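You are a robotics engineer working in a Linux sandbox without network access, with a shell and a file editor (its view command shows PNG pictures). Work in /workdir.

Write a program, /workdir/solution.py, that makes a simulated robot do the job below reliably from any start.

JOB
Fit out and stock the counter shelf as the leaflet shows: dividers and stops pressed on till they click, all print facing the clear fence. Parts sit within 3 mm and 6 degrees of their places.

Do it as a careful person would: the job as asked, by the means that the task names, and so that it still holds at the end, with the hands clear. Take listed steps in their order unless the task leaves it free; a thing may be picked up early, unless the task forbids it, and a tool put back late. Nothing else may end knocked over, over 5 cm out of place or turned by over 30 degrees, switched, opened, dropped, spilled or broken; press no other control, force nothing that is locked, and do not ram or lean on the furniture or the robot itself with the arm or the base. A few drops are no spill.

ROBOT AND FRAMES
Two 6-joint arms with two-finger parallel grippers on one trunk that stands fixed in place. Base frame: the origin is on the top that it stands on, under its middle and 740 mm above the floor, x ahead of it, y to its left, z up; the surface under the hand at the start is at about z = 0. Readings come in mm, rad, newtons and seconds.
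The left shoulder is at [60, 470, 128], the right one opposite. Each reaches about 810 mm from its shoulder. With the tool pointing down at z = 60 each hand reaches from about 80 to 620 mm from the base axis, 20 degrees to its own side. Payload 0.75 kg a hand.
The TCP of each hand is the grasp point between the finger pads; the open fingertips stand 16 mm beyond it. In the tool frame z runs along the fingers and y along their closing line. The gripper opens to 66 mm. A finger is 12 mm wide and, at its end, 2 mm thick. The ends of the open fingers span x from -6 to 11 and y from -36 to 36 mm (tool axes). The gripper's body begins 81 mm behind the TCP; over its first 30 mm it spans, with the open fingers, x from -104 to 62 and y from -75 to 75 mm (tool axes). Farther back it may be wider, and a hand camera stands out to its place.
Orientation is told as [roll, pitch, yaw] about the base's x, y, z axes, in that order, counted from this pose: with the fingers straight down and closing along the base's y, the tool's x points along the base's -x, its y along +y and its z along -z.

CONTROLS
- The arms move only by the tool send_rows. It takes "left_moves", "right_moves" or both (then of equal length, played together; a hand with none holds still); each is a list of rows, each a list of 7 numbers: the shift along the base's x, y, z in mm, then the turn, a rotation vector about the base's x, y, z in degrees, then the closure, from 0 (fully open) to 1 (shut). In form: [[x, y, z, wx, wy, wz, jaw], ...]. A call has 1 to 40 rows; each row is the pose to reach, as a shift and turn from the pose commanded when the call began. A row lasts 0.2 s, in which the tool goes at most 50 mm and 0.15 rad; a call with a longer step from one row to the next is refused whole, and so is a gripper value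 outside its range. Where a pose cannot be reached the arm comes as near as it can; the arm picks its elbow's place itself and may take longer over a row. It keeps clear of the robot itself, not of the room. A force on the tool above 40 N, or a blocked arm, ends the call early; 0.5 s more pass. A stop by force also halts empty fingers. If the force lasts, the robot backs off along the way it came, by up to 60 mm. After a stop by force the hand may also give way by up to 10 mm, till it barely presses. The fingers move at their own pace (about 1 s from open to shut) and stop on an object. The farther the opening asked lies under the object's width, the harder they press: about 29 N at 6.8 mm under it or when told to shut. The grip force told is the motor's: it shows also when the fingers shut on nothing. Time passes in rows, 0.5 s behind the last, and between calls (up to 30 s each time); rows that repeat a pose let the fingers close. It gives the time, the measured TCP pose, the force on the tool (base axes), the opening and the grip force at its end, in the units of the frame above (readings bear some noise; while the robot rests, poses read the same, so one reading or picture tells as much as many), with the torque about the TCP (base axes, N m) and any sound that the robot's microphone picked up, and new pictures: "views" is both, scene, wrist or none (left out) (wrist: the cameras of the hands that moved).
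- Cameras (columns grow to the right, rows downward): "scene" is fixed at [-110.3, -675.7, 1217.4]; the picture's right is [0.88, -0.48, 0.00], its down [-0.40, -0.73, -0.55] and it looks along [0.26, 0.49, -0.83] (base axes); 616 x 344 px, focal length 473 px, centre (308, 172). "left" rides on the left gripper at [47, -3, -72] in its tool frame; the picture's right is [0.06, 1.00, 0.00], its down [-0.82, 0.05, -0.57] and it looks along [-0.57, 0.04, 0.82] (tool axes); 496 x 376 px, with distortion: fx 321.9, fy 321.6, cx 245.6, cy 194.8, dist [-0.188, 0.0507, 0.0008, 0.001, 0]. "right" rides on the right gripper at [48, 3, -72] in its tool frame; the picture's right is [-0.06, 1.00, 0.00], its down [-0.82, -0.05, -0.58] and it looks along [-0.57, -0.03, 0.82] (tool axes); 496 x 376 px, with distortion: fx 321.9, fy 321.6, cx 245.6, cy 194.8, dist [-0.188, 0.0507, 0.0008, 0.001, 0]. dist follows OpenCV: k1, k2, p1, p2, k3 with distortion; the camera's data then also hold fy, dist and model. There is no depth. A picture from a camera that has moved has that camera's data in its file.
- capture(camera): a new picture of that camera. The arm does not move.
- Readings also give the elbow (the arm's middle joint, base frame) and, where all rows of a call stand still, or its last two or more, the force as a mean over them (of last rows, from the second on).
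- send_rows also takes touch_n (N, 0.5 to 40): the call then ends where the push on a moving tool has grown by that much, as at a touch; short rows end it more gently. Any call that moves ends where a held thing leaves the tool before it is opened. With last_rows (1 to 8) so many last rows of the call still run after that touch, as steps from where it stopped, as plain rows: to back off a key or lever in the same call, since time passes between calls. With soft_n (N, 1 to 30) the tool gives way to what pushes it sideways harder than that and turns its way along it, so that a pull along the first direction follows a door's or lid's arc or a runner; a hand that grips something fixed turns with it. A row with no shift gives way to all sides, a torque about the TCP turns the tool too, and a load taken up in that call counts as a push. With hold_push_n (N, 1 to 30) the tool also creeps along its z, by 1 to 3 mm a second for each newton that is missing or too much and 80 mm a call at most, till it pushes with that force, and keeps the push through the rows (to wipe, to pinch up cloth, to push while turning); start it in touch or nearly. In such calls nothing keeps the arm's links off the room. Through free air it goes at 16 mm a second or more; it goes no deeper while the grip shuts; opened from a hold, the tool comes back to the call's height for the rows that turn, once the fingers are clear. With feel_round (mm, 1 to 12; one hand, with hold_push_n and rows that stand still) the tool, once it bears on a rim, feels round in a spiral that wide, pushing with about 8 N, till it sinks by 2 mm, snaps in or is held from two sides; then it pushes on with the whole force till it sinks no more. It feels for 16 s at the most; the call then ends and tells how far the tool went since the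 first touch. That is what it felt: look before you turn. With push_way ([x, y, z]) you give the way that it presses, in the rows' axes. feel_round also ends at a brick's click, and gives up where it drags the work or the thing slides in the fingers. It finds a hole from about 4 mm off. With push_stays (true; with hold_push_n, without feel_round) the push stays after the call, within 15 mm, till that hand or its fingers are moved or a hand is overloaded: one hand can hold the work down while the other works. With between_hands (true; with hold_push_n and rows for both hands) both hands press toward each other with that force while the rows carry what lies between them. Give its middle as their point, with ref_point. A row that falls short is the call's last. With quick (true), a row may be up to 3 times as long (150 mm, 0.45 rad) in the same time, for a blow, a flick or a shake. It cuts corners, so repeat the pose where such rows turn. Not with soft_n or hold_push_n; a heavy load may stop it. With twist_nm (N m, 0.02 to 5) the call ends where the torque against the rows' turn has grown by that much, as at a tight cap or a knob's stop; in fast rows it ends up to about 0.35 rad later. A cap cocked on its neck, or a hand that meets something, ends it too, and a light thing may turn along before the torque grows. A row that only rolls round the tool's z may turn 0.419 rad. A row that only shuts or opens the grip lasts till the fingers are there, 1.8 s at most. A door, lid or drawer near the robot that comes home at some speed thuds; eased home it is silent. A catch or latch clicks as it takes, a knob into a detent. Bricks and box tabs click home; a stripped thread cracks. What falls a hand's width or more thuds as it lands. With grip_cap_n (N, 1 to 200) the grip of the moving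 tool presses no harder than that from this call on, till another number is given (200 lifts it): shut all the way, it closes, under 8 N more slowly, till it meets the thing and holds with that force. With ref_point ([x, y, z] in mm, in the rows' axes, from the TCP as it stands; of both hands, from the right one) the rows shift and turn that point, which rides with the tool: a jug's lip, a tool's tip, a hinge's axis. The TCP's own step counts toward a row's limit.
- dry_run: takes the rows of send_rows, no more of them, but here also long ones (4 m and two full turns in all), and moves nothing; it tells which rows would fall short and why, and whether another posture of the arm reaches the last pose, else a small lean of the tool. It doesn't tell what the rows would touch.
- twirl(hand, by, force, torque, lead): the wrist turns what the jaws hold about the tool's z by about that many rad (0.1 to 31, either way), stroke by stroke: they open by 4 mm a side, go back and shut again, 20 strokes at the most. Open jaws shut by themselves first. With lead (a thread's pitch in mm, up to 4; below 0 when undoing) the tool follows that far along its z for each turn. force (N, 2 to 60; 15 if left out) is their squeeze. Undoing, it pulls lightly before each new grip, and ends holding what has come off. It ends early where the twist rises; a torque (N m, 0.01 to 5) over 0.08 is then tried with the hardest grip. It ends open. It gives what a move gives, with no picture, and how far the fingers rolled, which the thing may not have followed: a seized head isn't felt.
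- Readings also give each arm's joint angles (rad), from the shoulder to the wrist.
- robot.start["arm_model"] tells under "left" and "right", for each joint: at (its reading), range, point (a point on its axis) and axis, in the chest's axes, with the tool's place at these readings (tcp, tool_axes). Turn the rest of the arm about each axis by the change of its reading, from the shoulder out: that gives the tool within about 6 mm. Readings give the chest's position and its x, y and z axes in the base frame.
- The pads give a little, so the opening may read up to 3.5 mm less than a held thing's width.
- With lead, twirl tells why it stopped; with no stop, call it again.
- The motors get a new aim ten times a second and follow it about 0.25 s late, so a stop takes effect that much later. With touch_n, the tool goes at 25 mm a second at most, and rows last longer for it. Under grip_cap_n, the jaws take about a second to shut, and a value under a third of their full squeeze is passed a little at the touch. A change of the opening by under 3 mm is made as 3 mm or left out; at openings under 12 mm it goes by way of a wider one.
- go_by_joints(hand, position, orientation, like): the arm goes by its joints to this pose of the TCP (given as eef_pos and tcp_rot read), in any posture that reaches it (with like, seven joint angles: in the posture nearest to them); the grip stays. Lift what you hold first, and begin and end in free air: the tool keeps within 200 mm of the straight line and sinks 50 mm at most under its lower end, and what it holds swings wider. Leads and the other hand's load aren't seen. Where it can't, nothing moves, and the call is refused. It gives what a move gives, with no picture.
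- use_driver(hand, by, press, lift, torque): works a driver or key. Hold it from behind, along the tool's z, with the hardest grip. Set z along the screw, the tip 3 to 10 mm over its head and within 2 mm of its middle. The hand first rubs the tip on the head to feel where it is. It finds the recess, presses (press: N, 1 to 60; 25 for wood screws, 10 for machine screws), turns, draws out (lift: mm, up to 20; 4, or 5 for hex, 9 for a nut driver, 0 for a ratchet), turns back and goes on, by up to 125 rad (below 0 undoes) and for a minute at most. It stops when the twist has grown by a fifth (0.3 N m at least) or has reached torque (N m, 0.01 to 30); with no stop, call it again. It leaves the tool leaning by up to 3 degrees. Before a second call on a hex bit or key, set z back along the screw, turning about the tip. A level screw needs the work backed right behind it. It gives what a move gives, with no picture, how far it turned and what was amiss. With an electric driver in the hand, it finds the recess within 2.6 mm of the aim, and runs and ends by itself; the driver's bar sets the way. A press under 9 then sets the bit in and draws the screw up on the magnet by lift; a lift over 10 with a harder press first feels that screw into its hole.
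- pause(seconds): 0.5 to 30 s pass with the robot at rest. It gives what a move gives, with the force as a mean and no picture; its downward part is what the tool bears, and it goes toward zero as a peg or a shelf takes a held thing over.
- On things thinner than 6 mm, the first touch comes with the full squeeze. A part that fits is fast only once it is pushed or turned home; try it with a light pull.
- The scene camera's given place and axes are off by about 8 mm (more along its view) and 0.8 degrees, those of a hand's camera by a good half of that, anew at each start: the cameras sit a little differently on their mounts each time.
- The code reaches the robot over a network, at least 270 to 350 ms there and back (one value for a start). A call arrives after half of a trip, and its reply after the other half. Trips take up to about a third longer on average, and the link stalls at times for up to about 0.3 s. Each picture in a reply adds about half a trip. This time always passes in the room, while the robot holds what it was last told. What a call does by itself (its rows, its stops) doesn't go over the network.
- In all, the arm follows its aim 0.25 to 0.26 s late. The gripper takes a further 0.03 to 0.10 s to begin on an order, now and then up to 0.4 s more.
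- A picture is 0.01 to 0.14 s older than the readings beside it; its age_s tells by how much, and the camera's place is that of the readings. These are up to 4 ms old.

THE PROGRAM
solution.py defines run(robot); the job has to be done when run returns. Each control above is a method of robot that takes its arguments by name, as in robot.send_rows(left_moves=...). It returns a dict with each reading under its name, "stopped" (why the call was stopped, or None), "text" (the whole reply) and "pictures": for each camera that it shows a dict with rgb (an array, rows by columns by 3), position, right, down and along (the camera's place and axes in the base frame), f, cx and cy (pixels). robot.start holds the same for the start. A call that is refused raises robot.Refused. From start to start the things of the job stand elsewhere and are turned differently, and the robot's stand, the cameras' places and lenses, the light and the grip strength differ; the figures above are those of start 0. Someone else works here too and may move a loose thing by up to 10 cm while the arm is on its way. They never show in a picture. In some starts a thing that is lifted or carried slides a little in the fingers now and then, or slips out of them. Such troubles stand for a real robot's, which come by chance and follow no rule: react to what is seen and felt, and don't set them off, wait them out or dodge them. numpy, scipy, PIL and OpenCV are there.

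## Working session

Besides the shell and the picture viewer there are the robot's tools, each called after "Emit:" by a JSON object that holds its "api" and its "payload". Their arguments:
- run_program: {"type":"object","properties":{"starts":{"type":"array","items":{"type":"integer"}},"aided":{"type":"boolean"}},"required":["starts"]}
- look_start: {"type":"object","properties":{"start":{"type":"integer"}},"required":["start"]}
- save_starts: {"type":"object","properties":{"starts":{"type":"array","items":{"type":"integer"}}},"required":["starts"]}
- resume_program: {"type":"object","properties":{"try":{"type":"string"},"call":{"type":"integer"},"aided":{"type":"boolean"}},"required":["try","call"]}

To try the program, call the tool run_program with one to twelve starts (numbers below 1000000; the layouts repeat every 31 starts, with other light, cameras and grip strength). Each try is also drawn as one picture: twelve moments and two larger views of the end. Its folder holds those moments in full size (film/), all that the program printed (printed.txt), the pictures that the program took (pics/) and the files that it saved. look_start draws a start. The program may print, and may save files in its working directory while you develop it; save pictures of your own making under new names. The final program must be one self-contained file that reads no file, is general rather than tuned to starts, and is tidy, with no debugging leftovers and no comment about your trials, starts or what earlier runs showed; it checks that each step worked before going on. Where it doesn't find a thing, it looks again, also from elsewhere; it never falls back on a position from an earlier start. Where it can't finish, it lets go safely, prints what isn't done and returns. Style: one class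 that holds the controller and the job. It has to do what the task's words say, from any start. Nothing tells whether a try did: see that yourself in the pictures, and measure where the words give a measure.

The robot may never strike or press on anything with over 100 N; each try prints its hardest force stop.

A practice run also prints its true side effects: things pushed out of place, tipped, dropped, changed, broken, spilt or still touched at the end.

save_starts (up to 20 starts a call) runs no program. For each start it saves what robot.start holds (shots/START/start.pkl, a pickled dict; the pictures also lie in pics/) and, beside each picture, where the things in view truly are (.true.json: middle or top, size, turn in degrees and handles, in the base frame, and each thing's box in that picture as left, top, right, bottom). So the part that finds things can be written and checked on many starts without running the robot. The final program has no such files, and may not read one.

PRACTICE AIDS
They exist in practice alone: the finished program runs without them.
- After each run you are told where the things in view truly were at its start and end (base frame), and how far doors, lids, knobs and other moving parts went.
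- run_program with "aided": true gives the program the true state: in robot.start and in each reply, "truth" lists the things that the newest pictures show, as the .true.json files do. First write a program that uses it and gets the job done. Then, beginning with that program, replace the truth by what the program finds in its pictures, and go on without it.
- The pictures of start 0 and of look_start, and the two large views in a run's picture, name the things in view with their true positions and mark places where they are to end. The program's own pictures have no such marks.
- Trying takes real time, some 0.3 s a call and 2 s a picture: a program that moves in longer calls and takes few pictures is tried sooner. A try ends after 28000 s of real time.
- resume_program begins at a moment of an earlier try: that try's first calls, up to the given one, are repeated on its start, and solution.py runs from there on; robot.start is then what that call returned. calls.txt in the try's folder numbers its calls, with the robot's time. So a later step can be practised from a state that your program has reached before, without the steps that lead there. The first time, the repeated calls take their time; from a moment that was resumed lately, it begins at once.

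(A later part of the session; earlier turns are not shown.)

```bash
cd /workdir && cat src/e_control.py
```

```text
# ---------------------------------------------------------------- the controller and the job

class ShelfFitter:
    def __init__(self, robot):
        self.robot, self.hands, self.clicked, self.popped, self.unslid = robot, [], False, False, []
        for name in HANDS:
            model = make_arm(robot.start['arm_model'][name], np.array(robot.start['chest position']))
            self.hands.append(Record(name=name, model=model, arm=model, errors=np.zeros(12), jaw=0.0,
                                     lead=np.zeros(6), held=None, grasp=None))
        self.read(robot.start)
        for hand in self.hands:
            hand.aim, hand.sight = hand.q.copy(), make_view(robot.start['pictures'][hand.name])
            hand.camera = inverse(self.pose_of(hand)) @ hand.sight.pose
        self.body = TRUNK + [solid(shift(*hand.model.points[1][:2]), (-a, -a, 0), (a, a, top))
                             for hand in self.hands for a, top in ((72, 12), (48, 165))]
        self.fixtures, self.views = self.body + UNSEEN_TABLE, []
        self.permitted, self.attempt, self.setbacks = {}, None, []
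        self.shelf, self.holder = make_thing('shelf'), make_thing('holder')
        self.things = [self.shelf, self.holder,
                       *[make_thing(kind, self.holder, T) for kind, T in RACKED.items()],
                       *[make_thing(kind) for kind in (*PACK_SIZES, *CLICKING) for _ in PLACES[kind]]]

    # ------------------------------------------------------------ where things are

    def other(self, hand):
        return self.hands[hand is self.hands[0]]

    def pose_of(self, item):
        """The pose of a hand's tool or of a thing."""
        if item is None:
            return np.eye(4)
        return forward(item.arm, item.q)[0] if hasattr(item, 'arm') else self.pose_of(item.base) @ item.pose

    def put(self, thing, T, base):
        thing.base, thing.pose = base, rigid(inverse(self.pose_of(base)) @ T)

    def lose(self, thing):
        self.put(thing, self.pose_of(thing), None)
        thing.lost, thing.home, thing.searches, thing.trail = True, False, 0, [thing.pose, *thing.trail[:1]]

    def shape_of(self, thing):
        """The thing's shape with all that it carries."""
        shape = SHAPES[thing.kind]
        for part in self.things:
            if part.base is thing:
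                shape = joined(shape, SHAPES[part.kind], part.pose)
        return shape

    def solids(self, *but):
        """The fixtures and all things whose place is known, but for these and what they carry."""
        unknown = [*but, *[thing for thing in self.things if thing.lost]]
        return self.fixtures + [box for thing in self.things
                                if not any(item is thing or item is thing.base for item in unknown)
                                for box in solids_of(thing.kind, self.pose_of(thing))]

    def solids_of_arm(self, hand):
        return arm_solids(hand.arm, hand.q, hand.opening)

    def floor(self):
        """The height that a travelling hand keeps: above all things whose place is unknown."""
        return max([FLOOR] + [self.shape_of(thing).high[2] + 12 for thing in self.things if thing.lost])

    # ------------------------------------------------------------ moving

    def read(self, reply):
        self.reply = reply
        self.clicked |= 'snap' in str(reply.get('heard'))
        self.popped |= 'pop' in str(reply.get('heard'))
        for hand in self.hands:
            R = Rotation.from_euler('xyz', reply[f'{hand.name}_tcp_rot']).as_matrix()
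            q = np.array(reply[f'{hand.name}_joint angles'])[JOINTS]
            T, J, _ = forward(hand.model, q)
            error = difference(pose(R, reply[f'{hand.name}_eef_pos']) @ DOWN, T) * POSE_WEIGHTS
            J = J * POSE_WEIGHTS[:, None]
            hand.q = q + np.linalg.solve(J.T @ J + 25 * np.eye(6), J.T @ error)
            hand.opening = reply[f'{hand.name}_opening']
            hand.force = np.array(reply[f'{hand.name}_contact_force'])

    def send(self, hand, aims, **options):
        """Commands these joint angles in turn. False if the arm was stopped."""
        aims = [np.r_[min(aim[0], WIDEST_SWING + .003), aim[1:]] for aim in aims]
        aims = [q for a, b in zip([hand.aim, *aims], aims) for q in spaced(hand.model, [a, b], 46)]
        for first in range(0, len(aims), 40):
            rows = rows_to(hand.model, hand.aim, aims[first:first + 40], hand.jaw)
            self.read(self.robot.send_rows(**{f'{hand.name}_moves': rows}, **options))
            hand.aim = aims[first + len(rows) - 1]
            if self.reply['stopped'] or ('out of reach' in self.reply['text'] and np.abs(hand.aim - hand.q).max() > .1):
                hand.aim = hand.q.copy()
                return False
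        return True

    def permits(self, hand, q):
        """Whether the robot lets the arm come down into this posture, with a little to spare."""
        way = [raised(hand.arm, q, height, pull) for height, pull in ((60, -30), (30, 3), (14, 3), (-3, 3))]
        if any(waypoint is None for waypoint in way):
            return False
        key = hand.name, *q.round(2)
        if key not in self.permitted:
            rows = rows_to(hand.model, hand.aim, [*spaced(hand.model, [hand.q, way[0]], 90), *way[1:]], hand.jaw)
            short = self.robot.dry_run(**{f'{hand.name}_moves': rows})['text'].split('(')[0]
            self.permitted[key] = not any(f' {len(rows) - back}' in short for back in range(3))
        return self.permitted[key]

    def follow(self, hand, waypoints, pace=40.0, **options):
        """Leads the joints along the waypoints, pace mm a row, with each aim ahead by the joint's dead band."""
        start, lead, aims = hand.q, hand.lead, []
        hand.aim, path = start + lead, spaced(hand.model, [start, *waypoints], pace)
        for before, q in zip([start, *path], path):
            lead = np.clip(lead + 8 * (q - before), -DEAD_BAND, DEAD_BAND)
            aims.append(q + lead)
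        done = self.send(hand, aims + aims[-1:], **options)
        slack = np.clip(hand.aim - hand.q, -.8 * DEAD_BAND, .8 * DEAD_BAND)
        stuck = (np.abs(hand.q - start) < .002) & (np.abs(path - start).max() < .3)
        hand.lead = np.where(stuck, slack, lead) if done else np.zeros(6)
        return done

    def glide(self, hand, goal, pace=12.0, **options):
        """Takes the tool to the goal in a straight line."""
        line = straight_line(hand.arm, hand.q, goal)
        return line is not None and self.follow(hand, line, pace, **options)

    def settle(self, hand, goal, point=TIP, within=FINE):
        """Trims the joints till the point, given in the tool's frame, lies at its goal. The wrist does most."""
        for _ in range(8):
            error = difference(goal @ shift(*point), self.pose_of(hand) @ shift(*point)) / within
            if np.abs(error).max() < 1:
                return True
            J = jacobian_at(hand.arm, hand.q, point) / np.array(within)[:, None]
            step = np.linalg.solve(J.T @ J + np.diag(1 / TRIM ** 2), J.T @ error)
            against = (step * hand.lead < 0) & (np.abs(step) < .35 * DEAD_BAND)
            step = np.linalg.solve(J.T @ J + np.diag(1 / TRIM ** 2 + 1e9 * against), J.T @ error)
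            if not self.follow(hand, [hand.q + step], 12) or norm(hand.force) > 14:
                return False
        return False

    def relax(self, hand):
        """Ends the push of a hand that bears on something."""
        self.send(hand, [hand.q + hand.lead])

    def set_opening(self, hand, opening, **options):
        if abs(hand.jaw - (1 - opening / FULL_OPENING)) > .005:
            hand.jaw = float(1 - opening / FULL_OPENING)
            self.send(hand, [hand.aim] * 2, **options)

    def travel(self, hand, goal):
        """Takes the hand round all obstacles to the goal, a pose or joint angles."""
        q = goal if goal.ndim == 1 else natural_joints(hand.arm, goal)
        solids = self.solids(hand) + self.solids_of_arm(self.other(hand))
        route = None if q is None else find_route(hand.arm, hand_solids(hand), hand.q, q, solids, self.floor())
        return route is not None and self.follow(hand, route)

    def park(self, hand):
        T = tool_pose((330, SIDE[hand.name] * 520, 330), 0)
        return norm(self.pose_of(hand)[:3, 3] - T[:3, 3]) < 40 or self.travel(hand, T)

    # ------------------------------------------------------------ looking

    def capture(self, hand):
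        view = make_view(self.robot.capture(camera=hand.name)['pictures'][hand.name])
        view.hand, view.q, view.others = hand, hand.q.copy(), self.solids_of_arm(self.other(hand))
        view.pose = self.pose_of(hand) @ hand.camera
        view.covered = finger_cover(view, self.pose_of(hand), hand.opening)
        return view

    def find_fingers(self, hand):
        """Measures where the open fingers stand before the hand's camera, by their outline alone."""
        view, T = self.capture(hand), self.pose_of(hand)
        view.rgb = np.maximum(view.rgb, np.uint8(min(1.5 * np.median(view.rgb[view.covered].max(1)), 70)))
        hand.sight.covered, view.covered = view.covered, np.zeros_like(view.covered)
        fit = best_fit([view], finger_edges(hand.opening), T, T, (7, 5, 9, .006, .006, .006), 30, WIDE)
        if fit.score > .7:
            hand.camera = inverse(fit.pose) @ T @ hand.camera
            hand.arm = corrected_arm(hand, hand.errors)
        return fit.score > .7

    def look_from(self, hand, poses):
        """A view from the first of these tool poses that the hand gets to, or None."""
        for T in poses:
            if self.travel(hand, T):
                return self.capture(hand)
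        return None

    def look_at(self, target, worth):
        """A view of the target by an empty hand, from where a picture would have the greatest worth; or None."""
        options = []
        for hand in self.hands:
            if hand.held is None:
                busy = self.solids_of_arm(self.other(hand)) if self.other(hand).held else []
                solids, gripper = np.array(self.solids() + busy), gripper_solids(FULL_OPENING)
                for azimuth, (elevation, distance) in OUTLOOKS:
                    q = natural_joints(hand.arm, looking_pose(hand, target, distance, azimuth, elevation))
                    room = None if q is None else arm_room(hand.arm, gripper, q, solids)
                    if room and room.gap > 35 and room.height > self.floor() - 10:
                        view = Record(**{**vars(hand.sight), 'pose': room.pose @ hand.camera, 'others': busy})
                        options.append((worth(view), hand, q))
        for value, hand, q in sorted(options, key=lambda option: -option[0])[:8]:
            if self.other(hand).held is None:
                self.park(self.other(hand))
            if value > 0 and self.travel(hand, q):
                self.set_opening(hand, FULL_OPENING)
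                return self.capture(hand)
        return None

    def refit(self, views, thing, spread, tries=8):
        """Corrects the thing's pose by the views. False if they don't show it near there."""
        T, shape = self.pose_of(thing), self.shape_of(thing)
        held = any(thing.base is hand for hand in self.hands)
        level = shift(*apply(T, SHAPES[thing.kind].middle)) @ about('z', heading(T))
        frame = self.pose_of(thing.base) @ shift(*TIP) if held else level
        guesses = [T] if thing.print_known else [T, *look_alikes(thing.kind, T)]
        fit = max((best_fit(views, shape, guess, frame, spread, tries, WIDE, self.solids(thing)) for guess in guesses),
                  key=lambda fit: fit.score)
        seen = fit.score > LEAST_SCORE and fit.count > 15
        if seen:
            self.put(thing, fit.pose, thing.base)
        return seen

    def register(self, view, thing):
        """Corrects the view's pose by a thing. False if it doesn't show the thing."""
        T = self.pose_of(thing)
        fit = best_fit([view], self.shape_of(thing), T, view.pose, 1.5 * TRUE_VIEW, 6, WIDE, self.solids(thing))
        seen = fit.score > LEAST_SCORE and fit.count > (100 if thing is self.shelf else 40)
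        if seen:
            view.pose = T @ inverse(fit.pose) @ view.pose
        return seen

    def sweep(self, hand, stations):
        """Views of the table from stations given as radius and azimuth about the shoulder, and the hand's roll."""
        views, side = [], SIDE[hand.name]
        for radius, azimuth, roll in stations:
            place = apply(on_table(*hand.model.points[1][:2], -side * azimuth), (radius, 0, 305))
            views.append(self.look_from(hand, [tool_pose(place, -side * (azimuth + roll))]))
        self.park(hand)
        return [view for view in views if view]

    # ------------------------------------------------------------ taking stock

    def survey(self):
        """Calibrates the hands and looks over the table."""
        for hand in self.hands:
            self.park(hand)
        for hand in self.hands:
            for yaw in (0, -60, 60):
                if self.travel(hand, tool_pose((300, SIDE[hand.name] * 400, 320), yaw * SIDE[hand.name])):
                    if self.find_fingers(hand):
                        break
            views = self.sweep(hand, SURVEY)
            hand.table = table_tint(views)
            self.views += views
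        if not self.calibrate():
            self.survey_again()
            require(self.calibrate(), 'the shelf was not found')
        self.fixtures = self.body + find_leaflets(self.views) + find_racks(self.views)
        self.find_lost(self.views)
        if any(thing.lost for thing in self.things):
            count = len(self.views)
            self.survey_again()
            self.find_lost(self.views)
            self.find_lost(self.views[count:])

    def survey_again(self):
        for hand in self.hands:
            self.park(self.other(hand))
            self.views += self.sweep(hand, SECOND_SURVEY)

    def calibrate(self):
        """Finds the shelf and, from how the cameras see it, the errors of both arms."""
        shape, trials = SHAPES['shelf'], []
        for _, place in likely_places('shelf', self.views, 1):
            for view, way in itertools.product(best_views(self.views, shape, place, [], 3), EITHER_WAY):
                fit = best_fit([view], shape, place @ way, view.pose, ROUGH_VIEW, 10, WIDE)
                trials.append((fit.score, place @ way))
        if not trials or max(score for score, _ in trials) < .55:
            return False
        shelf = max(trials, key=lambda trial: trial[0])[1]
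        for hand in self.hands:
            middle = shelf[:3, 3] + UP * DECK
            x, y, _ = middle - hand.model.points[1]
            for azimuth, elevation, distance in SHELF_VIEWS:
                azimuth = np.degrees(np.arctan2(y, x)) - SIDE[hand.name] * azimuth
                view = self.look_from(hand, [looking_pose(hand, middle, distance + more, azimuth, elevation - more / 8)
                                             for more in (0, 60, 130, 200)])
                self.views += [view] if view else []
            self.park(hand)
        sightings = {}
        for count, tries, spread in ((3, 12, ROUGH_VIEW), (6, 5, ROUGH_VIEW / 3), (14, 1, ROUGH_VIEW / 6)):
            for hand in self.hands:
                for view in best_views([v for v in self.views if v.hand is hand], shape, shelf, [], count):
                    if id(view) not in sightings:
                        fit = best_fit([view], shape, shelf, view.pose, spread, tries, WIDE[2 * (tries == 1):])
                        fit = fit_shape([view], shape, fit.pose, fit.pose, FREE, (3, 2))
                        if fit.score > .55 and fit.count > 300:
                            sightings[id(view)] = make_sighting(view, fit)
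            if not sightings:
                return False
            errors, shelf, _ = fit_errors(self.hands, list(sightings.values()), shelf)
            for hand, own in zip(self.hands, errors):
                hand.errors, hand.arm = own, corrected_arm(hand, own)
            for view in self.views:
                view.pose = forward(view.hand.arm, view.q)[0] @ view.hand.camera
        self.shelf.pose, self.shelf.lost = shelf, False
        return all(sum(s.hand is hand for s in sightings.values()) >= 3 for hand in self.hands)

    def accept(self, thing, T):
        """Gives a lost thing this pose if a close look bears that out."""
        thing.pose, thing.lost, thing.print_known = T, False, thing.kind not in PRINTED
        thing.lost = not self.inspect(thing)
        return not thing.lost

    def find_lost(self, views):
        """Places the lost things where the views suggest them on the table."""
        for kind in SEARCHES:
            alike = [thing for thing in self.things if thing.kind == kind]
            lost = [thing for thing in alike if thing.lost]
            for fit in search(kind, self.shape_of(lost[0]), views, 2 * len(alike) + 1, self.solids()) if lost else []:
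                taken = kind in PLACES and clearance(solids_of(kind, fit.pose), self.solids()) < -4
                if lost and fit.score > .25 and not taken and self.accept(lost[-1], fit.pose):
                    lost.pop()

    def view_of(self, thing, earlier=()):
        """A close view of the thing, from elsewhere than the earlier ones; or None."""
        T, shape, blockers = self.pose_of(thing), self.shape_of(thing), self.solids(thing)
        return self.look_at(apply(T, shape.middle),
                            lambda view: view_worth(view, shape, T, blockers) * apart(view, earlier))

    def inspect(self, thing):
        """Takes a close look at the thing. False if it isn't there."""
        view = self.view_of(thing)
        return view is not None and self.refit([view], thing, spread_at(thing.kind, self.pose_of(thing)))

    def views_round(self, spot):
        """Three views from above that together show most of what lies round the spot."""
        (cells, odds), views = cells_round(spot, 36), []
        cells, shown, solids = cells + 15 * UP, np.zeros(len(cells)), self.solids()

        def showing(view):
            return in_sight(view, cells) & ~hidden(view.pose[:3, 3], cells, solids + view.others)

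        def worth(view):
            steep = -view.pose[2, 2] / norm(view.pose[:3, 3] - spot) ** .5
            return showing(view) @ (odds * .6 ** shown) * apart(view, views) * steep

        while len(views) < 3 and (view := self.look_at(spot, worth)):
            self.shelf.lost or self.register(view, self.shelf)
            views.append(view)
            shown += showing(view)
        return views

    def search_again(self, thing):
        """Looks for a lost thing: round where it was last, then along and off its way, and all over the table."""
        thing.searches += 1
        if not thing.trail or thing.searches % 4 == 3:
            for hand in self.hands:
                self.park(hand)
            return self.find_lost([view for hand in self.hands if hand.held is None
                                   for view in self.sweep(hand, SURVEY + SECOND_SURVEY)])
        last, first = [apply(T, SHAPES[thing.kind].middle) * (1, 1, 0) for T in (thing.trail[0], thing.trail[-1])]
        back = min(1, 30 / (1 + norm(first - last))) if thing.searches == 1 else CHANCE.random()
        spot = last + back * (first - last) + CHANCE.normal(size=3) * (40, 40, 0) * (thing.searches - 1) ** .5
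        views = self.views_round(spot)
        known = [(SHAPES[other.kind], self.pose_of(other), self.solids(other)) for other in self.things
                 if not other.lost and not getattr(other.base, 'lost', False)]
        fits = hunt(thing.kind, self.shape_of(thing), views, spot, known, self.solids()) if views else []
        guesses = [fit for fit in fits[:2] if fit.score > (.2 if SHAPES[thing.kind].colour else .5)]
        if thing.kind in PANELS:
            slots = self.holder.pose @ RACKED[thing.kind], self.shelf.pose @ PLACES[thing.kind][0]
            guesses += [Record(pose=shift(z=4) @ T, score=.5) for T in slots if norm(T[:3, 3] - last) < 90]
        return any(self.accept(thing, nearest_alike(thing.kind, guess.pose, thing.trail[0]))
                   for guess in sorted(guesses, key=lambda guess: -guess.score))

    def read_print(self, thing):
        """Looks at the thing's faces till it is sure of its front and its top, and turns its pose to suit."""
        kind, T, blockers, views = thing.kind, self.pose_of(thing), self.solids(thing), []

        def worth(view):
            way = view.pose[:3, 3] - apply(T, SHAPES[kind].middle)
            shown = len(face_points(view, kind, T, np.sign(way @ T[:3, 1]), blockers))
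            return shown * abs(way @ T[:3, 1]) * apart(view, views) / norm(way) ** 1.5

        for least_front, least_upright in ((.4, .1), (.4, .1), (.3, .05), (.25, 0)):
            views.append(self.look_at(apply(T, SHAPES[kind].high * (0, 0, .6)), worth))
            require(views[-1], f'the faces of the {kind} cannot be seen')
            self.expect(views[-1], thing)
            T = self.pose_of(thing)
            front = print_evidence(views, kind, T, blockers)
            upright = upright_evidence(views, kind, T, blockers) if kind in PACK_SIZES else 1
            if abs(front) > least_front and abs(upright) >= least_upright:
                facing = spun(kind, T, 'z', 180 * (front < 0))
                self.put(thing, spun(kind, facing, 'y', 180 * (upright < -.05)), thing.base)
                thing.print_known = True
                return
        raise RuntimeError(f'the print on the {kind} cannot be made out')

    def expect(self, view, thing):
        """Corrects the pose of a thing that stands on the table, or of what it stands in; else that is lost."""
        whole = thing.base if thing.base is self.holder or thing.home else thing
        spread = PANEL_EDGE_ON if whole.kind in PANELS else spread_at(whole.kind, self.pose_of(whole))
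        if not self.refit([view], whole, spread):
            self.lose(whole)
        require(not whole.lost, f'the {whole.kind} is not where it was')
        if whole is self.holder and SHAPES[thing.kind].colour:
            self.refit([view], thing, IN_SLOT, 12)
```

```bash
cd /workdir && sed -n 1,330p src/f_job.py
```

```text
    # ------------------------------------------------------------ planning

    def doubt(self, hand, T):
        """The added cost of a tool pose near those at which something has gone wrong or had to be set down."""
        return DOUBT * sum(other is hand and pose_gap(T, at) < 30 for other, at in self.setbacks)

    def holds(self, thing, poses, grasps, rise=RISE, hands=None, releasing=False, room=2.5):
        """The holds (hand, grasp, pose on the shelf) in which a hand can come down at these poses, easiest first."""
        solids, found, tight = np.array(self.solids(thing)), [], 0
        for grasp, hand, T in itertools.product(grasps, hands or self.hands, poses):
            opening = grasp.width + RELEASE if releasing else grasp.opening
            q = reaching_joints(hand.arm, T @ grasp.pose, opening, solids, rise, room)
            if q is not None and (not cramped(hand.arm, q) or (tight < 16 and self.permits(hand, q))):
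                found.append(Record(hand=hand, grasp=grasp, seat=inverse(self.shelf.pose) @ T,
                                    cost=grasp.cost + strain(q) + self.doubt(hand, T @ grasp.pose)))
                tight += cramped(hand.arm, q)
        return by_cost(found)

    def beginnings(self, thing, grasps=grasps_at, room=2.5):
        T = self.pose_of(thing)
        held = [Record(hand=hand, grasp=hand.grasp, cost=0.0) for hand in self.hands if hand.held is thing]
        return held or self.holds(thing, [T], grasps(thing.kind, T), room=room)

    def endings(self, thing, seat):
        kind, rise = thing.kind, HOLDS[thing.kind].hover
        goals = [self.shelf.pose @ seat @ way for way in EITHER_WAY[:2 - (kind in PRINTED)]]
        found = [hold for hand in self.hands if hand.held is thing and fit_to_insert(kind, hand.grasp)
                 for hold in self.holds(thing, goals, [hand.grasp], rise, [hand], True)]
        grasps = [grasp for grasp in STANDING_GRASPS[kind] if fit_to_insert(kind, grasp)]
        return by_cost(found + self.holds(thing, goals, grasps, rise, None, True))

    def bare_spots(self, thing, rest, gap, reserved):
        """Poses on the bare table for the thing in this rest: this far from others, and outside the reserved solids."""
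        cells = plan_cells((60, -540), (560, 330), 0, 6)
        bare = cv2.morphologyEx(np.uint8(bare_table(self.views, cells) > .55), cv2.MORPH_CLOSE, np.ones((3, 3)))
        room = 6 * cv2.distanceTransform(np.pad(bare, 1), cv2.DIST_L2, 3)[1:-1, 1:-1]
        spots = cells[::5, ::5][room[::5, ::5] > 12 + .6 * norm(SHAPES[thing.kind].high[:2])]
        solids = np.array(self.solids() if gap > 50 else self.solids(thing))
        for spot in sorted(spots, key=lambda spot: norm(spot[:2] - (280, 0))):
            for degrees in range(0, 360, 30):
                T = on_table(*spot[:2], degrees) @ rest
                own = solids_of(thing.kind, T)
                if clearance(own, solids, gap + 1) > gap and clearance(own, reserved) > 12:
                    yield T

    def relay(self, thing, firsts, takers, cost, gap=18, reserved=()):
        """The way to a spot on the table where one of the takers (holds), if any are named, can take the thing up."""
        solids = np.array(self.solids(thing))

        def serves(hold, T, room):
            arm, tool = hold.hand.arm, T @ hold.grasp.pose
            q = reaching_joints(arm, tool, hold.grasp.opening, solids, room=room)
            return q is not None and not (cramped(arm, q) or strain(q) or self.doubt(hold.hand, tool))

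        if firsts and not (takers and thing.kind in PANELS):
            for T in itertools.islice(self.bare_spots(thing, firsts[0].grasp.rest, gap, reserved), 900):
                rest = next((taker.grasp.cost + taker.cost for taker in takers[:8] if serves(taker, T, 8)), None)
                for first in firsts[:8] if rest is not None or not takers else ():
                    if serves(first, T, 6):
                        return make_way(thing, cost + first.cost + (rest or 0), first, spot=T)
        return make_way(thing)

    def meetings(self, thing, giver, taker):
        return (T for T in meeting_poses(thing.kind, giver, taker, np.array(self.solids(thing)))
                if not self.doubt(giver.hand, T @ giver.grasp.pose))

    def passing(self, thing, firsts, lasts, limit):
        """The cheapest way from one hand to the other that costs less than the limit."""
        pairs = [(first, last) for first, last in itertools.product(firsts, lasts)
                 if first.hand is not last.hand and DETOUR + first.cost + last.cost < limit]
        pairs.sort(key=lambda pair: pair[0].cost + pair[1].cost)
        for first, last in itertools.islice((pair for pair in pairs[:40000] if can_share(*pair)), 30):
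            if next(self.meetings(thing, first, last), None) is not None:
                return make_way(thing, DETOUR + first.cost + last.cost, first, last)
        return make_way(thing)

    def best_way(self, thing, firsts, lasts):
        """The cheapest way from a first hold to a last: direct, by a spot on the table, or from hand to hand."""
        way = cheapest(make_way(thing, first.cost + last.cost, first, last)
                       for first, last in itertools.product(firsts, lasts)
                       if first.hand is last.hand and first.grasp is last.grasp)
        if firsts and stands(firsts[0].grasp.rest) and DETOUR + firsts[0].cost + lasts[0].cost < way.cost:
            way = cheapest([way, self.relay(thing, firsts, lasts, DETOUR)])
        return cheapest([way, self.passing(thing, [first for first in firsts if first.grasp.square], lasts, way.cost)])

    def detours(self, thing, firsts, lasts):
        """Ways that only prepare the next step: for the other hand to take the thing, or to make room round it."""
        T = self.pose_of(thing)
        if firsts:
            other = self.other(firsts[0].hand)
            takers = [Record(hand=other, grasp=grasp, cost=grasp.cost, seat=None)
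                      for grasp in grasps_at(thing.kind, firsts[0].grasp.rest)]
            yield self.relay(thing, firsts, takers, HARD + lasts[0].cost)
            backs = [last for last in lasts if last.hand is not other][:60]
            givers_back = [taker for taker in takers if any(can_share(taker, last) for last in backs)]
            way = self.passing(thing, firsts[:120], givers_back, np.inf)
            yield make_way(thing, way.cost + HARD + lasts[0].cost, way.first, way.last)
        if any(hand.held for hand in self.hands):
            return
        for blocker in self.things:
            if blocker is not thing and blocker.kind in PLACES and blocker.base is None and not blocker.lost:
                if norm(blocker.pose[:2, 3] - T[:2, 3]) < 240:
                    yield self.making_room(thing, blocker, lasts)
        if not firsts:
            yield self.relay(thing, self.beginnings(thing, skewed_grasps), lasts if stands(T) else [], HARD)

    def making_room(self, thing, blocker, lasts):
        """The way that sets the blocker aside, if the thing can be taken without it."""
        blocker.lost = True
        freed = self.best_way(thing, self.beginnings(thing), lasts)
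        blocker.lost = False
        for gap, cost in ((75, 1.5 * DETOUR), (45, HARD), (22, HARD)) if freed.cost < HARD else ():
            gripper = self.pose_of(thing) @ freed.first.grasp.pose @ gripper_solids(FULL_OPENING)
            way = self.relay(blocker, self.beginnings(blocker), [], cost + freed.cost, gap, gripper)
            if way.first:
                return way
        return make_way(blocker)

    def nudging(self, thing):
        """The way to nudge a part that lies on its face to a pose at which the fingers can take it."""
        kind, T, solids = thing.kind, self.pose_of(thing), np.array(self.solids(thing))

        def room(path):
            return clearance([solids_of(kind, shift(z=z) @ each) for each in path for z in (0, 6)], solids)

        least, firsts = min(2, room([T])) - 3, {}
        for spot, grasps in nudges(kind, T) if abs(T[2, 1]) > .55 else ():
            path = screw_path(T, spot)
            if room(path) > least and room([spot]) > -1.5 and self.holds(thing, [spot], grasps_at(kind, spot))[10:]:
                if id(grasps) not in firsts:
                    firsts[id(grasps)] = self.holds(thing, [T], grasps)
                for first in firsts[id(grasps)]:
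                    tools = trailing(first.grasp, path)
                    if (clearance(tools[-1] @ gripper_solids(0), solids_of(kind, spot)) > -8
                            and all(reaching_joints(first.hand.arm, tool, 0, solids) is not None for tool in tools)):
                        return make_way(thing, HARD, first, spot=spot)
        return make_way(thing)

    def rescue(self, thing, lasts):
        """The way for a part that lies askew: by any grasp to the other hand or, failing that, onto the table."""
        firsts = (self.beginnings(thing, loose_grasps) or self.beginnings(thing, loose_grasps, .2))[:120]
        takers = [Record(hand=hand, grasp=grasp, cost=HARD + grasp.cost, seat=None)
                  for hand in self.hands for grasp in STANDING_GRASPS[thing.kind]]
        lies_well = firsts and grasps_at(thing.kind, firsts[0].grasp.rest)
        return cheapest([self.best_way(thing, firsts, lasts), self.passing(thing, firsts, takers, np.inf),
                         self.relay(thing, firsts, [], HARD if lies_well else 3 * HARD)])

    def over_shelf(self, thing):
        a, b, _ = SHAPES['shelf'].high
        space = solid(self.shelf.pose, (-a, -b, DECK), (a, b, 150))
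        return clearance(solids_of(thing.kind, self.pose_of(thing)), space) < 0

    def next_of(self, kind):
        """The parts of this kind that come next: one in a hand, else any astray on the shelf, else all loose ones."""
        loose = [thing for thing in self.things if thing.kind == kind and not thing.lost and not thing.home]
        return [hand.held for hand in self.hands if hand.held] or list(filter(self.over_shelf, loose)) or loose

    def plan(self, kind):
        """The best next move for a part of this kind, beginning with the seat that is hardest to reach."""
        things = self.next_of(kind)
        require(things, f'a {kind} was not found')
        require(not self.shelf.lost, 'the shelf was not found')
        if way := self.shelf_shift():
            return way
        if things[0].kind not in self.lacking():
            return self.way_aside(things[0])
        kind = things[0].kind
        if not things[0].print_known:
            self.read_print(things[0])
        choices = [lasts for seat in self.free_seats(kind) if (lasts := self.endings(things[0], seat))]
        require(choices, f'no hand reaches the place of the {kind}')
        lasts = min(choices, key=lambda lasts: (lasts[0].cost > DETOUR, len(lasts)))
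        starts = sorted(((thing, self.beginnings(thing)) for thing in things), key=lambda start: -len(start[1]))
        way = make_way(None)
        for thing, firsts in starts:
            if way.cost > DETOUR + lasts[0].cost:
                way = cheapest([way, self.best_way(thing, firsts, lasts)])
        for thing, firsts in starts:
            if way.first is None or (thing is starts[0][0] and way.cost > HARD + lasts[0].cost):
                way = cheapest([way, *self.detours(thing, firsts, lasts)])
            if way.first is None:
                way = self.rescue(thing, lasts)
            if way.first is None and thing.base is None:
                way = self.nudging(thing)
        if way.first is None and things[0].base is None:
            self.lose(things[CHANCE.integers(len(things))])
        require(way.first, f'there is no way to bring the {kind} to its place')
        return way

    def way_aside(self, thing):
        """The way for a held thing to a free spot on the table or, for a panel, back into its holder if it can."""
        firsts = self.beginnings(thing)
        for way in EITHER_WAY if thing.kind in PANELS else ():
            rack = self.holder.pose @ RACKED[thing.kind] @ way
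            if cheapest(self.holds(thing, [rack], [firsts[0].grasp], RISE, [firsts[0].hand], True)).cost < DOUBT:
                return make_way(thing, 0.0, firsts[0], spot=rack)
        way = cheapest(self.relay(thing, firsts, [], 1 / gap, gap) for gap in (75, 18))
        require(way.first, f'there is no room to set the {thing.kind} down')
        return way

    def seats_cost(self, shelf):
        """How hard the hardest of the free seats is to reach with the shelf at this pose."""
        solids = np.array([*self.fixtures, *shelf @ self.shape_of(self.shelf).solids])

        def cost_of(kind, seat):
            cost, rise = 2 * HARD, HOLDS[kind].hover
            for grasp, hand in itertools.product(STANDING_GRASPS[kind], self.hands):
                if grasp.cost < cost and fit_to_insert(kind, grasp):
                    q = reaching_joints(hand.arm, shelf @ seat @ grasp.pose, grasp.width + RELEASE, solids, rise)
                    cost = cost if q is None else min(cost, grasp.cost + strain(q))
            return cost

        return max(cost_of(kind, seat) for kind in PLACES for seat in self.free_seats(kind))

    def shelf_shift(self):
        """The way to slide the shelf a little, held by a rail, if one of its seats is all but out of reach."""
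        if any(hand.held for hand in self.hands) or any(thing.home for thing in self.things) or self.unslid[2:]:
            return None
        cost, solids = self.seats_cost(self.shelf.pose), np.array(self.solids(self.shelf))
        origin, shelf = [*self.unslid, self.shelf.pose][0], self.shape_of(self.shelf).solids
        spots = [origin @ shift(*apply(about('z', degrees), (part * SHELF_LEEWAY, 0, 0)))
                 for part in (1, .8, .6) for degrees in range(0, 360, 20) if cost > HARD / 2]
        way = cheapest(make_way(None, self.seats_cost(spot) + norm((spot - origin)[:3, 3]) / 6, spot=spot)
                       for spot in spots if clearance(spot @ shelf, solids) > 8)
        for hold in self.beginnings(self.shelf) if way.cost < cost - DOUBT else ():
            if reaching_joints(hold.hand.arm, way.spot @ hold.grasp.pose, hold.grasp.opening, solids) is not None:
                return make_way(self.shelf, way.cost, hold, spot=way.spot)
        return None

    # ------------------------------------------------------------ handling

    def grips(self, hand):
        return max(1.0, hand.grasp.width - 6) < hand.opening < hand.grasp.width + (4 if hand.grasp.square else 14)

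    def close_on(self, hand, thing, grasp):
        """Takes the open fingers to the thing, shuts them on it and tells its pose in the hand."""
        goal = self.pose_of(thing) @ grasp.pose
        free = self.glide(hand, goal, 8) and norm(hand.force) < 22
        if not free and thing.base is None and thing is not self.shelf:
            self.lose(thing)
        require(free, f'the way to the {thing.kind} is blocked')
        self.settle(hand, goal, within=FAIR)
        T, hand.grasp = self.pose_of(thing), grasp
        in_hand = inverse(self.pose_of(hand)) @ T
        self.set_opening(hand, 0, grip_cap_n=GRIPS.get(thing.kind, 200))
        self.send(hand, [hand.aim] * 2)
        if not self.grips(hand):
            self.set_opening(hand, grasp.opening)
            require(False, f'the fingers missed the {thing.kind}')
        return pinched(in_hand, grasp) if grasp.square else in_hand

    def carry(self, hand, thing, in_hand):
        hand.held, hand.grasp, thing.base, thing.pose = thing, held_grasp(hand.grasp, in_hand), hand, in_hand

    def let_go(self, hand, way):
        """Opens the fingers a little and draws them back by this shift."""
        hand.held = None
        self.relax(hand)
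        self.set_opening(hand, hand.grasp.width + RELEASE if hand.grasp.square else hand.grasp.opening)
        self.glide(hand, shift(*way) @ self.pose_of(hand))

    def approach(self, hand, goal, height):
        """Begins an attempt at this tool pose: the other hand makes room, and this one comes to that height over it."""
        self.attempt = hand, goal
        self.park(self.other(hand))
        require(self.travel(hand, drawn_up(goal, height)), f'the {hand.name} hand has not got through')

    def take_hold(self, hand, thing, grasp):
        """Comes over the thing, looks at it from there till two looks agree, and grasps it."""
        if hand.opening > grasp.opening:
            self.set_opening(hand, grasp.opening)
        self.approach(hand, self.pose_of(thing) @ grasp.pose, RISE)
        self.set_opening(hand, grasp.opening)
        self.expect(self.capture(hand), thing)
        for _ in range(3):
            goal = self.pose_of(thing) @ grasp.pose
            require(self.glide(hand, drawn_up(goal, .7 * RISE)), f'the {thing.kind} is out of reach')
            self.settle(hand, drawn_up(goal, .7 * RISE), within=FAIR)
            self.expect(self.capture(hand), thing)
            if norm(apply(self.pose_of(thing) @ grasp.pose, TIP) - apply(goal, TIP)) < 4:
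                return self.close_on(hand, thing, grasp)
        self.lose(thing)
        raise RuntimeError(f'the looks at the {thing.kind} disagree')

    def pick_up(self, hand, thing, grasp):
        thing.trail = [self.pose_of(thing)]
        self.carry(hand, thing, self.take_hold(hand, thing, grasp))
        require(self.glide(hand, shift(z=RISE) @ self.pose_of(hand), 8) and self.grips(hand),
                f'the {thing.kind} was not lifted')
        if thing.kind in PANELS:
            self.glide(hand, shift(z=RISE) @ self.pose_of(hand))

    def nudge(self, hand, thing, grasp, spot):
        """Feels for a part with the shut fingers and, bearing lightly on it, leads it to the spot."""
        move = inverse(thing.pose) @ spot
        self.approach(hand, thing.pose @ grasp.pose, 2.5 * RISE)
        self.set_opening(hand, FULL_OPENING)
        self.expect(self.capture(hand), thing)
        self.set_opening(hand, 0)
        tools = trailing(grasp, screw_path(thing.pose, thing.pose @ move))
        self.approach(hand, tools[0], RISE)
        self.glide(hand, shift(z=6) @ tools[0], 6)
        self.settle(hand, shift(z=6) @ tools[0], within=FAIR)
        for depth in range(2, 20, 3):
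            if not self.glide(hand, shift(z=-depth) @ tools[0], 6) or hand.force[2] > 4:
                break
        line = [nearest_joints(hand.arm, shift(z=-depth) @ tool, hand.q, np.inf) for tool in tools]
        self.follow(hand, line, 5)
        self.put(thing, thing.pose @ move, None)
        self.glide(hand, self.pose_of(hand) @ shift(z=-2 * RISE))
        self.lose(thing)
        require(self.search_again(thing), f'the {thing.kind} was not found after a nudge')

    def slide_shelf(self, hand, grasp, spot):
        """Draws the shelf toward the spot by a rail, harder till it moves, and bears some of its weight meanwhile."""
        self.take_hold(hand, self.shelf, grasp)
        self.unslid.append(self.shelf.pose)
        start, way, gone, force = self.pose_of(hand), (spot - self.shelf.pose)[:3, 3] * (1, 1, 0), 0.0, 10
        for _ in range(30):
            q = nearest_joints(hand.arm, shift(*gone * unit(way)) @ start, hand.q, np.inf)
            push = force * unit(way) + 7 * UP
            if not self.send(hand, [q + hand.lead + push @ jacobian_at(hand.arm, q, TIP)[:3] / 1000 / STIFFNESS] * 2):
                break
            last, gone = gone, (self.pose_of(hand) - start)[:3, 3] @ unit(way)
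            force += .4 * (min(5, (norm(way) - gone) / 3) - (gone - last))
            if gone > norm(way) - 5 or force > 33:
                break
        self.shelf.pose = shift(*gone * unit(way)) @ self.shelf.pose
        self.let_go(hand, UP * RISE)
```

```bash
cd /workdir && sed -n 330,640p src/f_job.py
```

```text
        self.let_go(hand, UP * RISE)
        self.expect(self.capture(hand), self.shelf)

    def look_at_load(self, hand, views):
        """Corrects the pose of what the hand holds by these views, the first of which is its own."""
        thing = hand.held
        require(self.grips(hand), f'the {thing.kind} has left the fingers')
        for scale, tries in ((.25, 4), (1, 12), (3, 40))[len(views) > 1:]:
            if self.refit(views, thing, IN_HAND * (scale, 1, scale, 1, scale, 1), tries):
                break
        hand.grasp = held_grasp(hand.grasp, thing.pose)

    def hand_over(self, giver, hold):
        thing, taker, grasp = giver.held, hold.hand, hold.grasp
        meeting = next(self.meetings(thing, Record(hand=giver, grasp=giver.grasp), hold), None)
        require(meeting is not None, f'the hands cannot meet at the {thing.kind}')
        self.approach(giver, meeting @ giver.grasp.pose, 0)
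        self.look_at_load(giver, [self.capture(giver)])
        self.look_at_panel(giver)
        self.set_opening(taker, grasp.opening)
        spread = PANEL_EDGE_ON if thing.kind in PANELS else IN_OTHER_HAND
        for move, back in ((self.travel, 1.5 * RISE), (self.glide, .8 * RISE)):
            require(move(taker, self.pose_of(thing) @ grasp.pose @ shift(z=-back)), f'no path to the held {thing.kind}')
            require(self.refit([self.capture(taker)], thing, spread, 14), f'the held {thing.kind} is not seen')
        self.carry(taker, thing, self.close_on(taker, thing, grasp))
        self.let_go(giver, -RISE * self.pose_of(giver)[:3, 2])
        self.park(giver)

    def set_down(self, hand, spot):
        thing = hand.held
        self.approach(hand, spot @ inverse(thing.pose), RISE)
        self.look_at_load(hand, [self.capture(hand)])
        for height in (6, -2):
            self.glide(hand, shift(z=height) @ spot @ inverse(thing.pose), 8)
        self.put(thing, shift(*(self.pose_of(thing) - spot)[:2, 3]) @ spot, None)
        self.let_go(hand, UP * RISE)
        self.setbacks.append(self.attempt)

    # ------------------------------------------------------------ fitting

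    def over(self, hand, seat, height):
        """The tool's pose that holds its load this high over the seat."""
        return self.shelf.pose @ shift(z=height) @ seat @ inverse(hand.held.pose)

    def height_over(self, thing, seat):
        return (inverse(self.shelf.pose @ seat) @ self.pose_of(thing))[2, 3]

    def call_witness(self, hand, target, axis, earlier=()):
        """A view by the other hand along this axis of the load, with the shelf if it can, unlike the earlier ones."""
        thing, T, shelf = hand.held, self.pose_of(hand.held), self.shape_of(self.shelf)
        round_load, round_shelf, load = self.solids(thing), self.solids(self.shelf), SHAPES[thing.kind]
        lower_part = shape_from(load.rows[load.points[:, 2] < 92], load.solids)

        def worth(view):
            in_line = .1 + abs(T[:3, axis] @ unit(view.pose[:3, 3] - target))
            return (in_line ** 2 * view_worth(view, lower_part, T, round_load) * (100 + apart(view, earlier))
                    * (.2 + view_worth(view, shelf, self.shelf.pose, round_shelf)) ** .5)

        return self.look_at(target, worth)

    def call_witnesses(self, hand, seat, earlier):
        """Views of the load over its seat: onto its face and, as the tall header may lean, first along that."""
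        axes, target = (0, 1) if hand.held.kind == 'header' else (1,), apply(self.shelf.pose @ seat, 15 * UP)
        return [view for axis in axes if (view := self.call_witness(hand, target, axis, earlier))]

    def look_at_panel(self, hand):
        """Measures a held panel face on, by the other hand: it sags and slides, and its own hand sees only its edge."""
        thing = hand.held
        middle = apply(self.pose_of(thing), SHAPES[thing.kind].middle)
        if thing.kind in PANELS and (witness := self.call_witness(hand, middle, 1)):
            self.register(witness, self.shelf)
            self.refit([witness], thing, PANEL_IN_HAND, 40)
            hand.grasp = held_grasp(hand.grasp, thing.pose)

    def measure(self, hand, witnesses):
        """Corrects the poses of the shelf and of the hand's load by its own view and those of any witnesses."""
        own, items = self.capture(hand), (hand.held, self.shelf)
        if len(visible_samples(own, self.shape_of(self.shelf), self.shelf.pose, self.solids(self.shelf))) > 80:
            self.expect(own, self.shelf)
        elif witnesses and self.register(aligned := Record(**vars(witnesses[-1])), hand.held):
            if self.refit([aligned], self.shelf, ON_TABLE):
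                witnesses[-1].pose = aligned.pose
            else:
                self.expect(witnesses[-1], self.shelf)
        witnesses = [view for view in witnesses if self.register(view, self.shelf)]
        self.look_at_load(hand, [own, *witnesses])
        if witnesses:
            bodies = [Record(shape=self.shape_of(item), pose=self.pose_of(item), guess=self.pose_of(item),
                             spread=spread, blockers=self.solids(item))
                      for item, spread in zip(items, (IN_HAND, NEAR_GUESS))]
            fit_together(own, witnesses, bodies, self.pose_of(hand) @ shift(*TIP), FREE)
            for item, body in zip(items, bodies):
                self.put(item, body.pose, item.base)

    def press(self, hand, seat, force, sway=0.0):
        """Pushes the load straight down on its seat with this force; the wrist can sway it round a circle meanwhile."""
        q = solve_joints(hand.arm, self.over(hand, seat, self.height_over(hand.held, seat)), hand.q)
        q = hand.q if q is None else q
        J = jacobian_at(hand.arm, q, hand.held.pose[:3, 3])
        aim = q + hand.lead - J[2] * force / 1000 / STIFFNESS
        circle = [sway * np.array([np.cos(t), np.sin(t)]) for t in np.linspace(0, 2 * np.pi, 11) if sway]
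        swayed = [aim + np.r_[0, 0, 0, np.linalg.lstsq(J[:2, 3:5], point, rcond=.1)[0], 0] for point in circle]
        self.send(hand, [aim, *swayed, aim, aim])

    def enter(self, hand, seat, end):
        """Lowers the load into its place, feeling round for it. False if it stays on the rim.

        A panel can go in by the corner at one end first; that is then slid to the end of the slot.
        """
        thing, entry = hand.held, HOLDS[hand.held.kind].entry
        first, inside = tipped(thing.kind, seat, end, 4), entry - 3.5 - 4 * abs(end)
        self.glide(hand, self.over(hand, first, entry + 3), 6)
        corner = apply(thing.pose, (end * SHAPES[thing.kind].high[0], 0, 0))
        self.settle(hand, self.over(hand, first, entry + 3), corner)
        self.glide(hand, self.over(hand, first, inside - .5), 3)
        force = 7
        for sway in (0, 2, 3.5):
            if self.height_over(thing, first) > inside:
                self.press(hand, first, force, sway)
                force += 4 * (thing.kind in PANELS and hand.force[2] < 4)
        entered = self.clicked or self.height_over(thing, first) < inside
        if entered and end:
            self.glide(hand, self.over(hand, tipped(thing.kind, seat, end, -3), inside), 3)
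            self.glide(hand, self.over(hand, seat @ shift(2 * end), entry - 9), 3)
        return entered

    def push_home(self, hand, seat, witnesses):
        """Presses harder and harder till the load clicks; one that has no catch is lowered till it stands."""
        if hand.held.kind in CLICKING:
            for force in (10, 16, 21, 26, 31, 36, 42, 48):
                if not self.clicked and hand.force[2] < 30:
                    self.press(hand, seat, force, 1.0 * (force > 30))
            return self.clicked
        for height in (*range(HOLDS[hand.held.kind].entry - 10, 3, -6), -2):
            if self.height_over(hand.held, seat) < height + 10:
                self.glide(hand, self.over(hand, seat, height), 4)
        for force in (8, 12):
            if self.height_over(hand.held, seat) > 3 and hand.force[2] < 4:
                self.press(hand, seat, force)
        self.measure(hand, [self.capture(view.hand) for view in witnesses[:1]])
        if hand.held.kind in PACK_SIZES and self.height_over(hand.held, seat) < 4:
            self.settle(hand, self.over(hand, seat, -.7), hand.held.pose[:3, 3], STANDING)
        return self.in_place(hand.held, seat)

    def in_place(self, thing, seat):
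        T, (a, b, _) = inverse(self.shelf.pose @ seat) @ self.pose_of(thing), SHAPES[thing.kind].high
        return (norm(T[:2, 3]) < (2.4 if thing.kind in PACK_SIZES else 4.5) and norm(turn_vector(T)) < .085
                and apply(T, rectangle(0, 0, a, b, 0))[:, 2].max() < (2.5 if thing.kind in CLICKING else 6))

    def sits_right(self, thing, seat, views):
        """Measures a part that has been let go on the shelf, and tells whether it's in its place."""
        self.put(thing, self.pose_of(thing), None)
        views = [view for view in views if view and self.register(view, self.shelf)]
        if views and not self.refit(views, thing, ON_SHELF):
            self.lose(thing)
            return False
        self.put(thing, self.pose_of(thing), self.shelf)
        thing.lost = False
        if thing.kind in PRINTED and print_evidence(views, thing.kind, self.pose_of(thing), self.solids(thing)) < -.3:
            thing.print_known = False
        return thing.print_known and self.in_place(thing, seat)

    def insert(self, hand, seat):
        thing, hold = hand.held, HOLDS[hand.held.kind]
        self.approach(hand, self.over(hand, seat, 0), hold.hover)
        self.measure(hand, [])
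        self.look_at_panel(hand)
        require(clearance(self.over(hand, seat, 0) @ GRIPPER_BODY, self.solids(thing)) > 0,
                f'the {thing.kind} has turned too far in the fingers')
        if thing.kind in PACK_SIZES:
            self.glide(hand, self.over(hand, seat, hold.hover - 8))
            self.settle(hand, self.over(hand, seat, hold.hover - 8), thing.pose[:3, 3], FAIR)
        require(self.glide(hand, self.over(hand, seat, hold.entry + 9), 8), f'the place of the {thing.kind} is blocked')
        witnesses, self.clicked = [], False
        for end, aside in PANEL_TRIES if thing.kind in PANELS else [(0, 0)] * 6:
            witnesses, aim = self.call_witnesses(hand, seat, witnesses), seat @ shift(y=aside)
            self.measure(hand, witnesses)
            if self.enter(hand, aim, end) and self.push_home(hand, aim, witnesses):
                break
            self.relax(hand)
            require(self.glide(hand, self.over(hand, seat, hold.entry + 7), 6), f'the {thing.kind} is hard to lift off')
        else:
            require(False, f'the {thing.kind} does not go home')
        off = (inverse(self.shelf.pose) @ self.pose_of(thing) - seat)[:2, 3]
        thing.base, thing.pose = self.shelf, shift(*off) @ seat if thing.kind in PACK_SIZES else seat
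        self.let_go(hand, UP * RISE)
        thing.home = self.clicked or self.sits_right(thing, seat, [self.capture(each) for each in self.hands
                                                                   if each is hand or witnesses])
        require(thing.home, f'the {thing.kind} does not sit right')

    def review(self):
        """Looks over the printed parts, or over all if a catch was heard to let go."""
        popped, self.popped = self.popped, False
        for thing in self.things:
            if thing.home and (popped or thing.kind in PRINTED):
                seat = min((place @ way for place in PLACES[thing.kind] for way in EITHER_WAY),
                           key=lambda T: norm(T - thing.pose))
                T, views = thing.pose, []
                for _ in range(2):
                    views.append(self.view_of(thing, views))
                    thing.base, thing.pose = self.shelf, T
                    if self.sits_right(thing, seat, views):
                        break
                else:
                    thing.home = False

    # ------------------------------------------------------------ the job

    def free_seats(self, kind):
        taken = [thing.pose[0, 3] for thing in self.things if thing.kind == kind and thing.home]
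        return [seat for seat in PLACES[kind] if all(abs(seat[0, 3] - x) > 10 for x in taken)]

    def lacking(self):
        """The kinds of part that the first unfinished step of the leaflet still lacks."""
        return next(filter(None, ([kind for kind in step if self.free_seats(kind)] for step in STEPS)), [])

    def pick_cost(self, kind):
        things = [thing for thing in self.next_of(kind) if thing.kind == kind]
        holds = (hold for thing in things for hold in self.beginnings(thing))
        return -1 if any(map(self.over_shelf, things)) else cheapest(holds).cost

    def advance(self, kind):
        """Brings one part to its place, or a step nearer to that."""
        way = self.plan(kind)
        hand, thing = way.first.hand, way.thing
        if thing is self.shelf:
            return self.slide_shelf(hand, way.first.grasp, way.spot)
        if way.first.grasp.width == 0:
            return self.nudge(hand, thing, way.first.grasp, way.spot)
        if hand.held is None:
            self.pick_up(hand, thing, way.first.grasp)
        if way.spot is not None:
            return self.set_down(hand, way.spot)
        if way.last.hand is not hand:
            self.hand_over(hand, way.last)
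        return way.last.seat is None or self.insert(way.last.hand, way.last.seat)

    def back_off(self):
        """After a trouble: notes what has left the fingers, and lifts the hands clear."""
        self.setbacks += [self.attempt] if self.attempt else []
        for hand in self.hands:
            if hand.held and not self.grips(hand):
                self.lose(hand.held)
                hand.held = None
            elif hand.held:
                hand.held.pose = inverse(hand.grasp.pose)
            if lowest(self.pose_of(hand) @ hand_solids(hand)) < FLOOR:
                self.relax(hand)
                self.glide(hand, shift(z=RISE) @ self.pose_of(hand))

    def recover(self):
        """Backs off and looks for what is lost."""
        self.back_off()
        if any(thing.lost for thing in self.things if thing.kind in PANELS) and not self.inspect(self.holder):
            self.lose(self.holder)
        for thing in 2 * self.things:
            if thing.lost and (thing.kind not in PLACES or thing.kind in self.lacking()):
                self.search_again(thing)

    def fit_next(self):
        self.attempt, kinds = None, self.lacking()
        self.advance(min(kinds, key=self.pick_cost) if kinds[1:] else kinds[0])
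        if self.popped or (kinds[0] in PRINTED and not any(self.free_seats(kind) for kind in kinds)):
            self.review()

    def put_down(self, hand):
        """Frees the hand of its load: at a good spot, or else where it is, once it has been lowered till it touches."""
        for _ in range(3):
            if hand.held and not self.succeeds(lambda: self.set_down(hand, self.way_aside(hand.held).spot)):
                self.succeeds(self.back_off)
        if hand.held:
            height = lowest(self.pose_of(hand) @ hand_solids(hand))
            self.glide(hand, shift(z=-height) @ self.pose_of(hand), 5, touch_n=8)
            self.put(hand.held, self.pose_of(hand.held), None)
            self.let_go(hand, UP * RISE)

    def succeeds(self, action):
        try:
            action()
        except (RuntimeError, ValueError, LookupError, self.robot.Refused) as trouble:
            print(f'Trouble: {trouble}.')
            return False
        return True

    def work(self):
        patience, fitted = PATIENCE * self.succeeds(self.survey), 0
        while patience > 0 and self.lacking():
            patience -= 1
            if not self.succeeds(self.fit_next):
                self.succeeds(self.recover)
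            if (count := sum(thing.home for thing in self.things)) > fitted:
                patience, fitted = PATIENCE, count
        for hand in self.hands:
            self.succeeds(lambda hand=hand: self.put_down(hand))
            self.succeeds(lambda hand=hand: self.park(hand))
        undone = [f'{count} x {kind}' for kind in PLACES if (count := len(self.free_seats(kind)))]
        print(f'Not done: {", ".join(undone)}.' if undone else 'The shelf is fitted out and stocked.')


def run(robot):
    ShelfFitter(robot).work()
```

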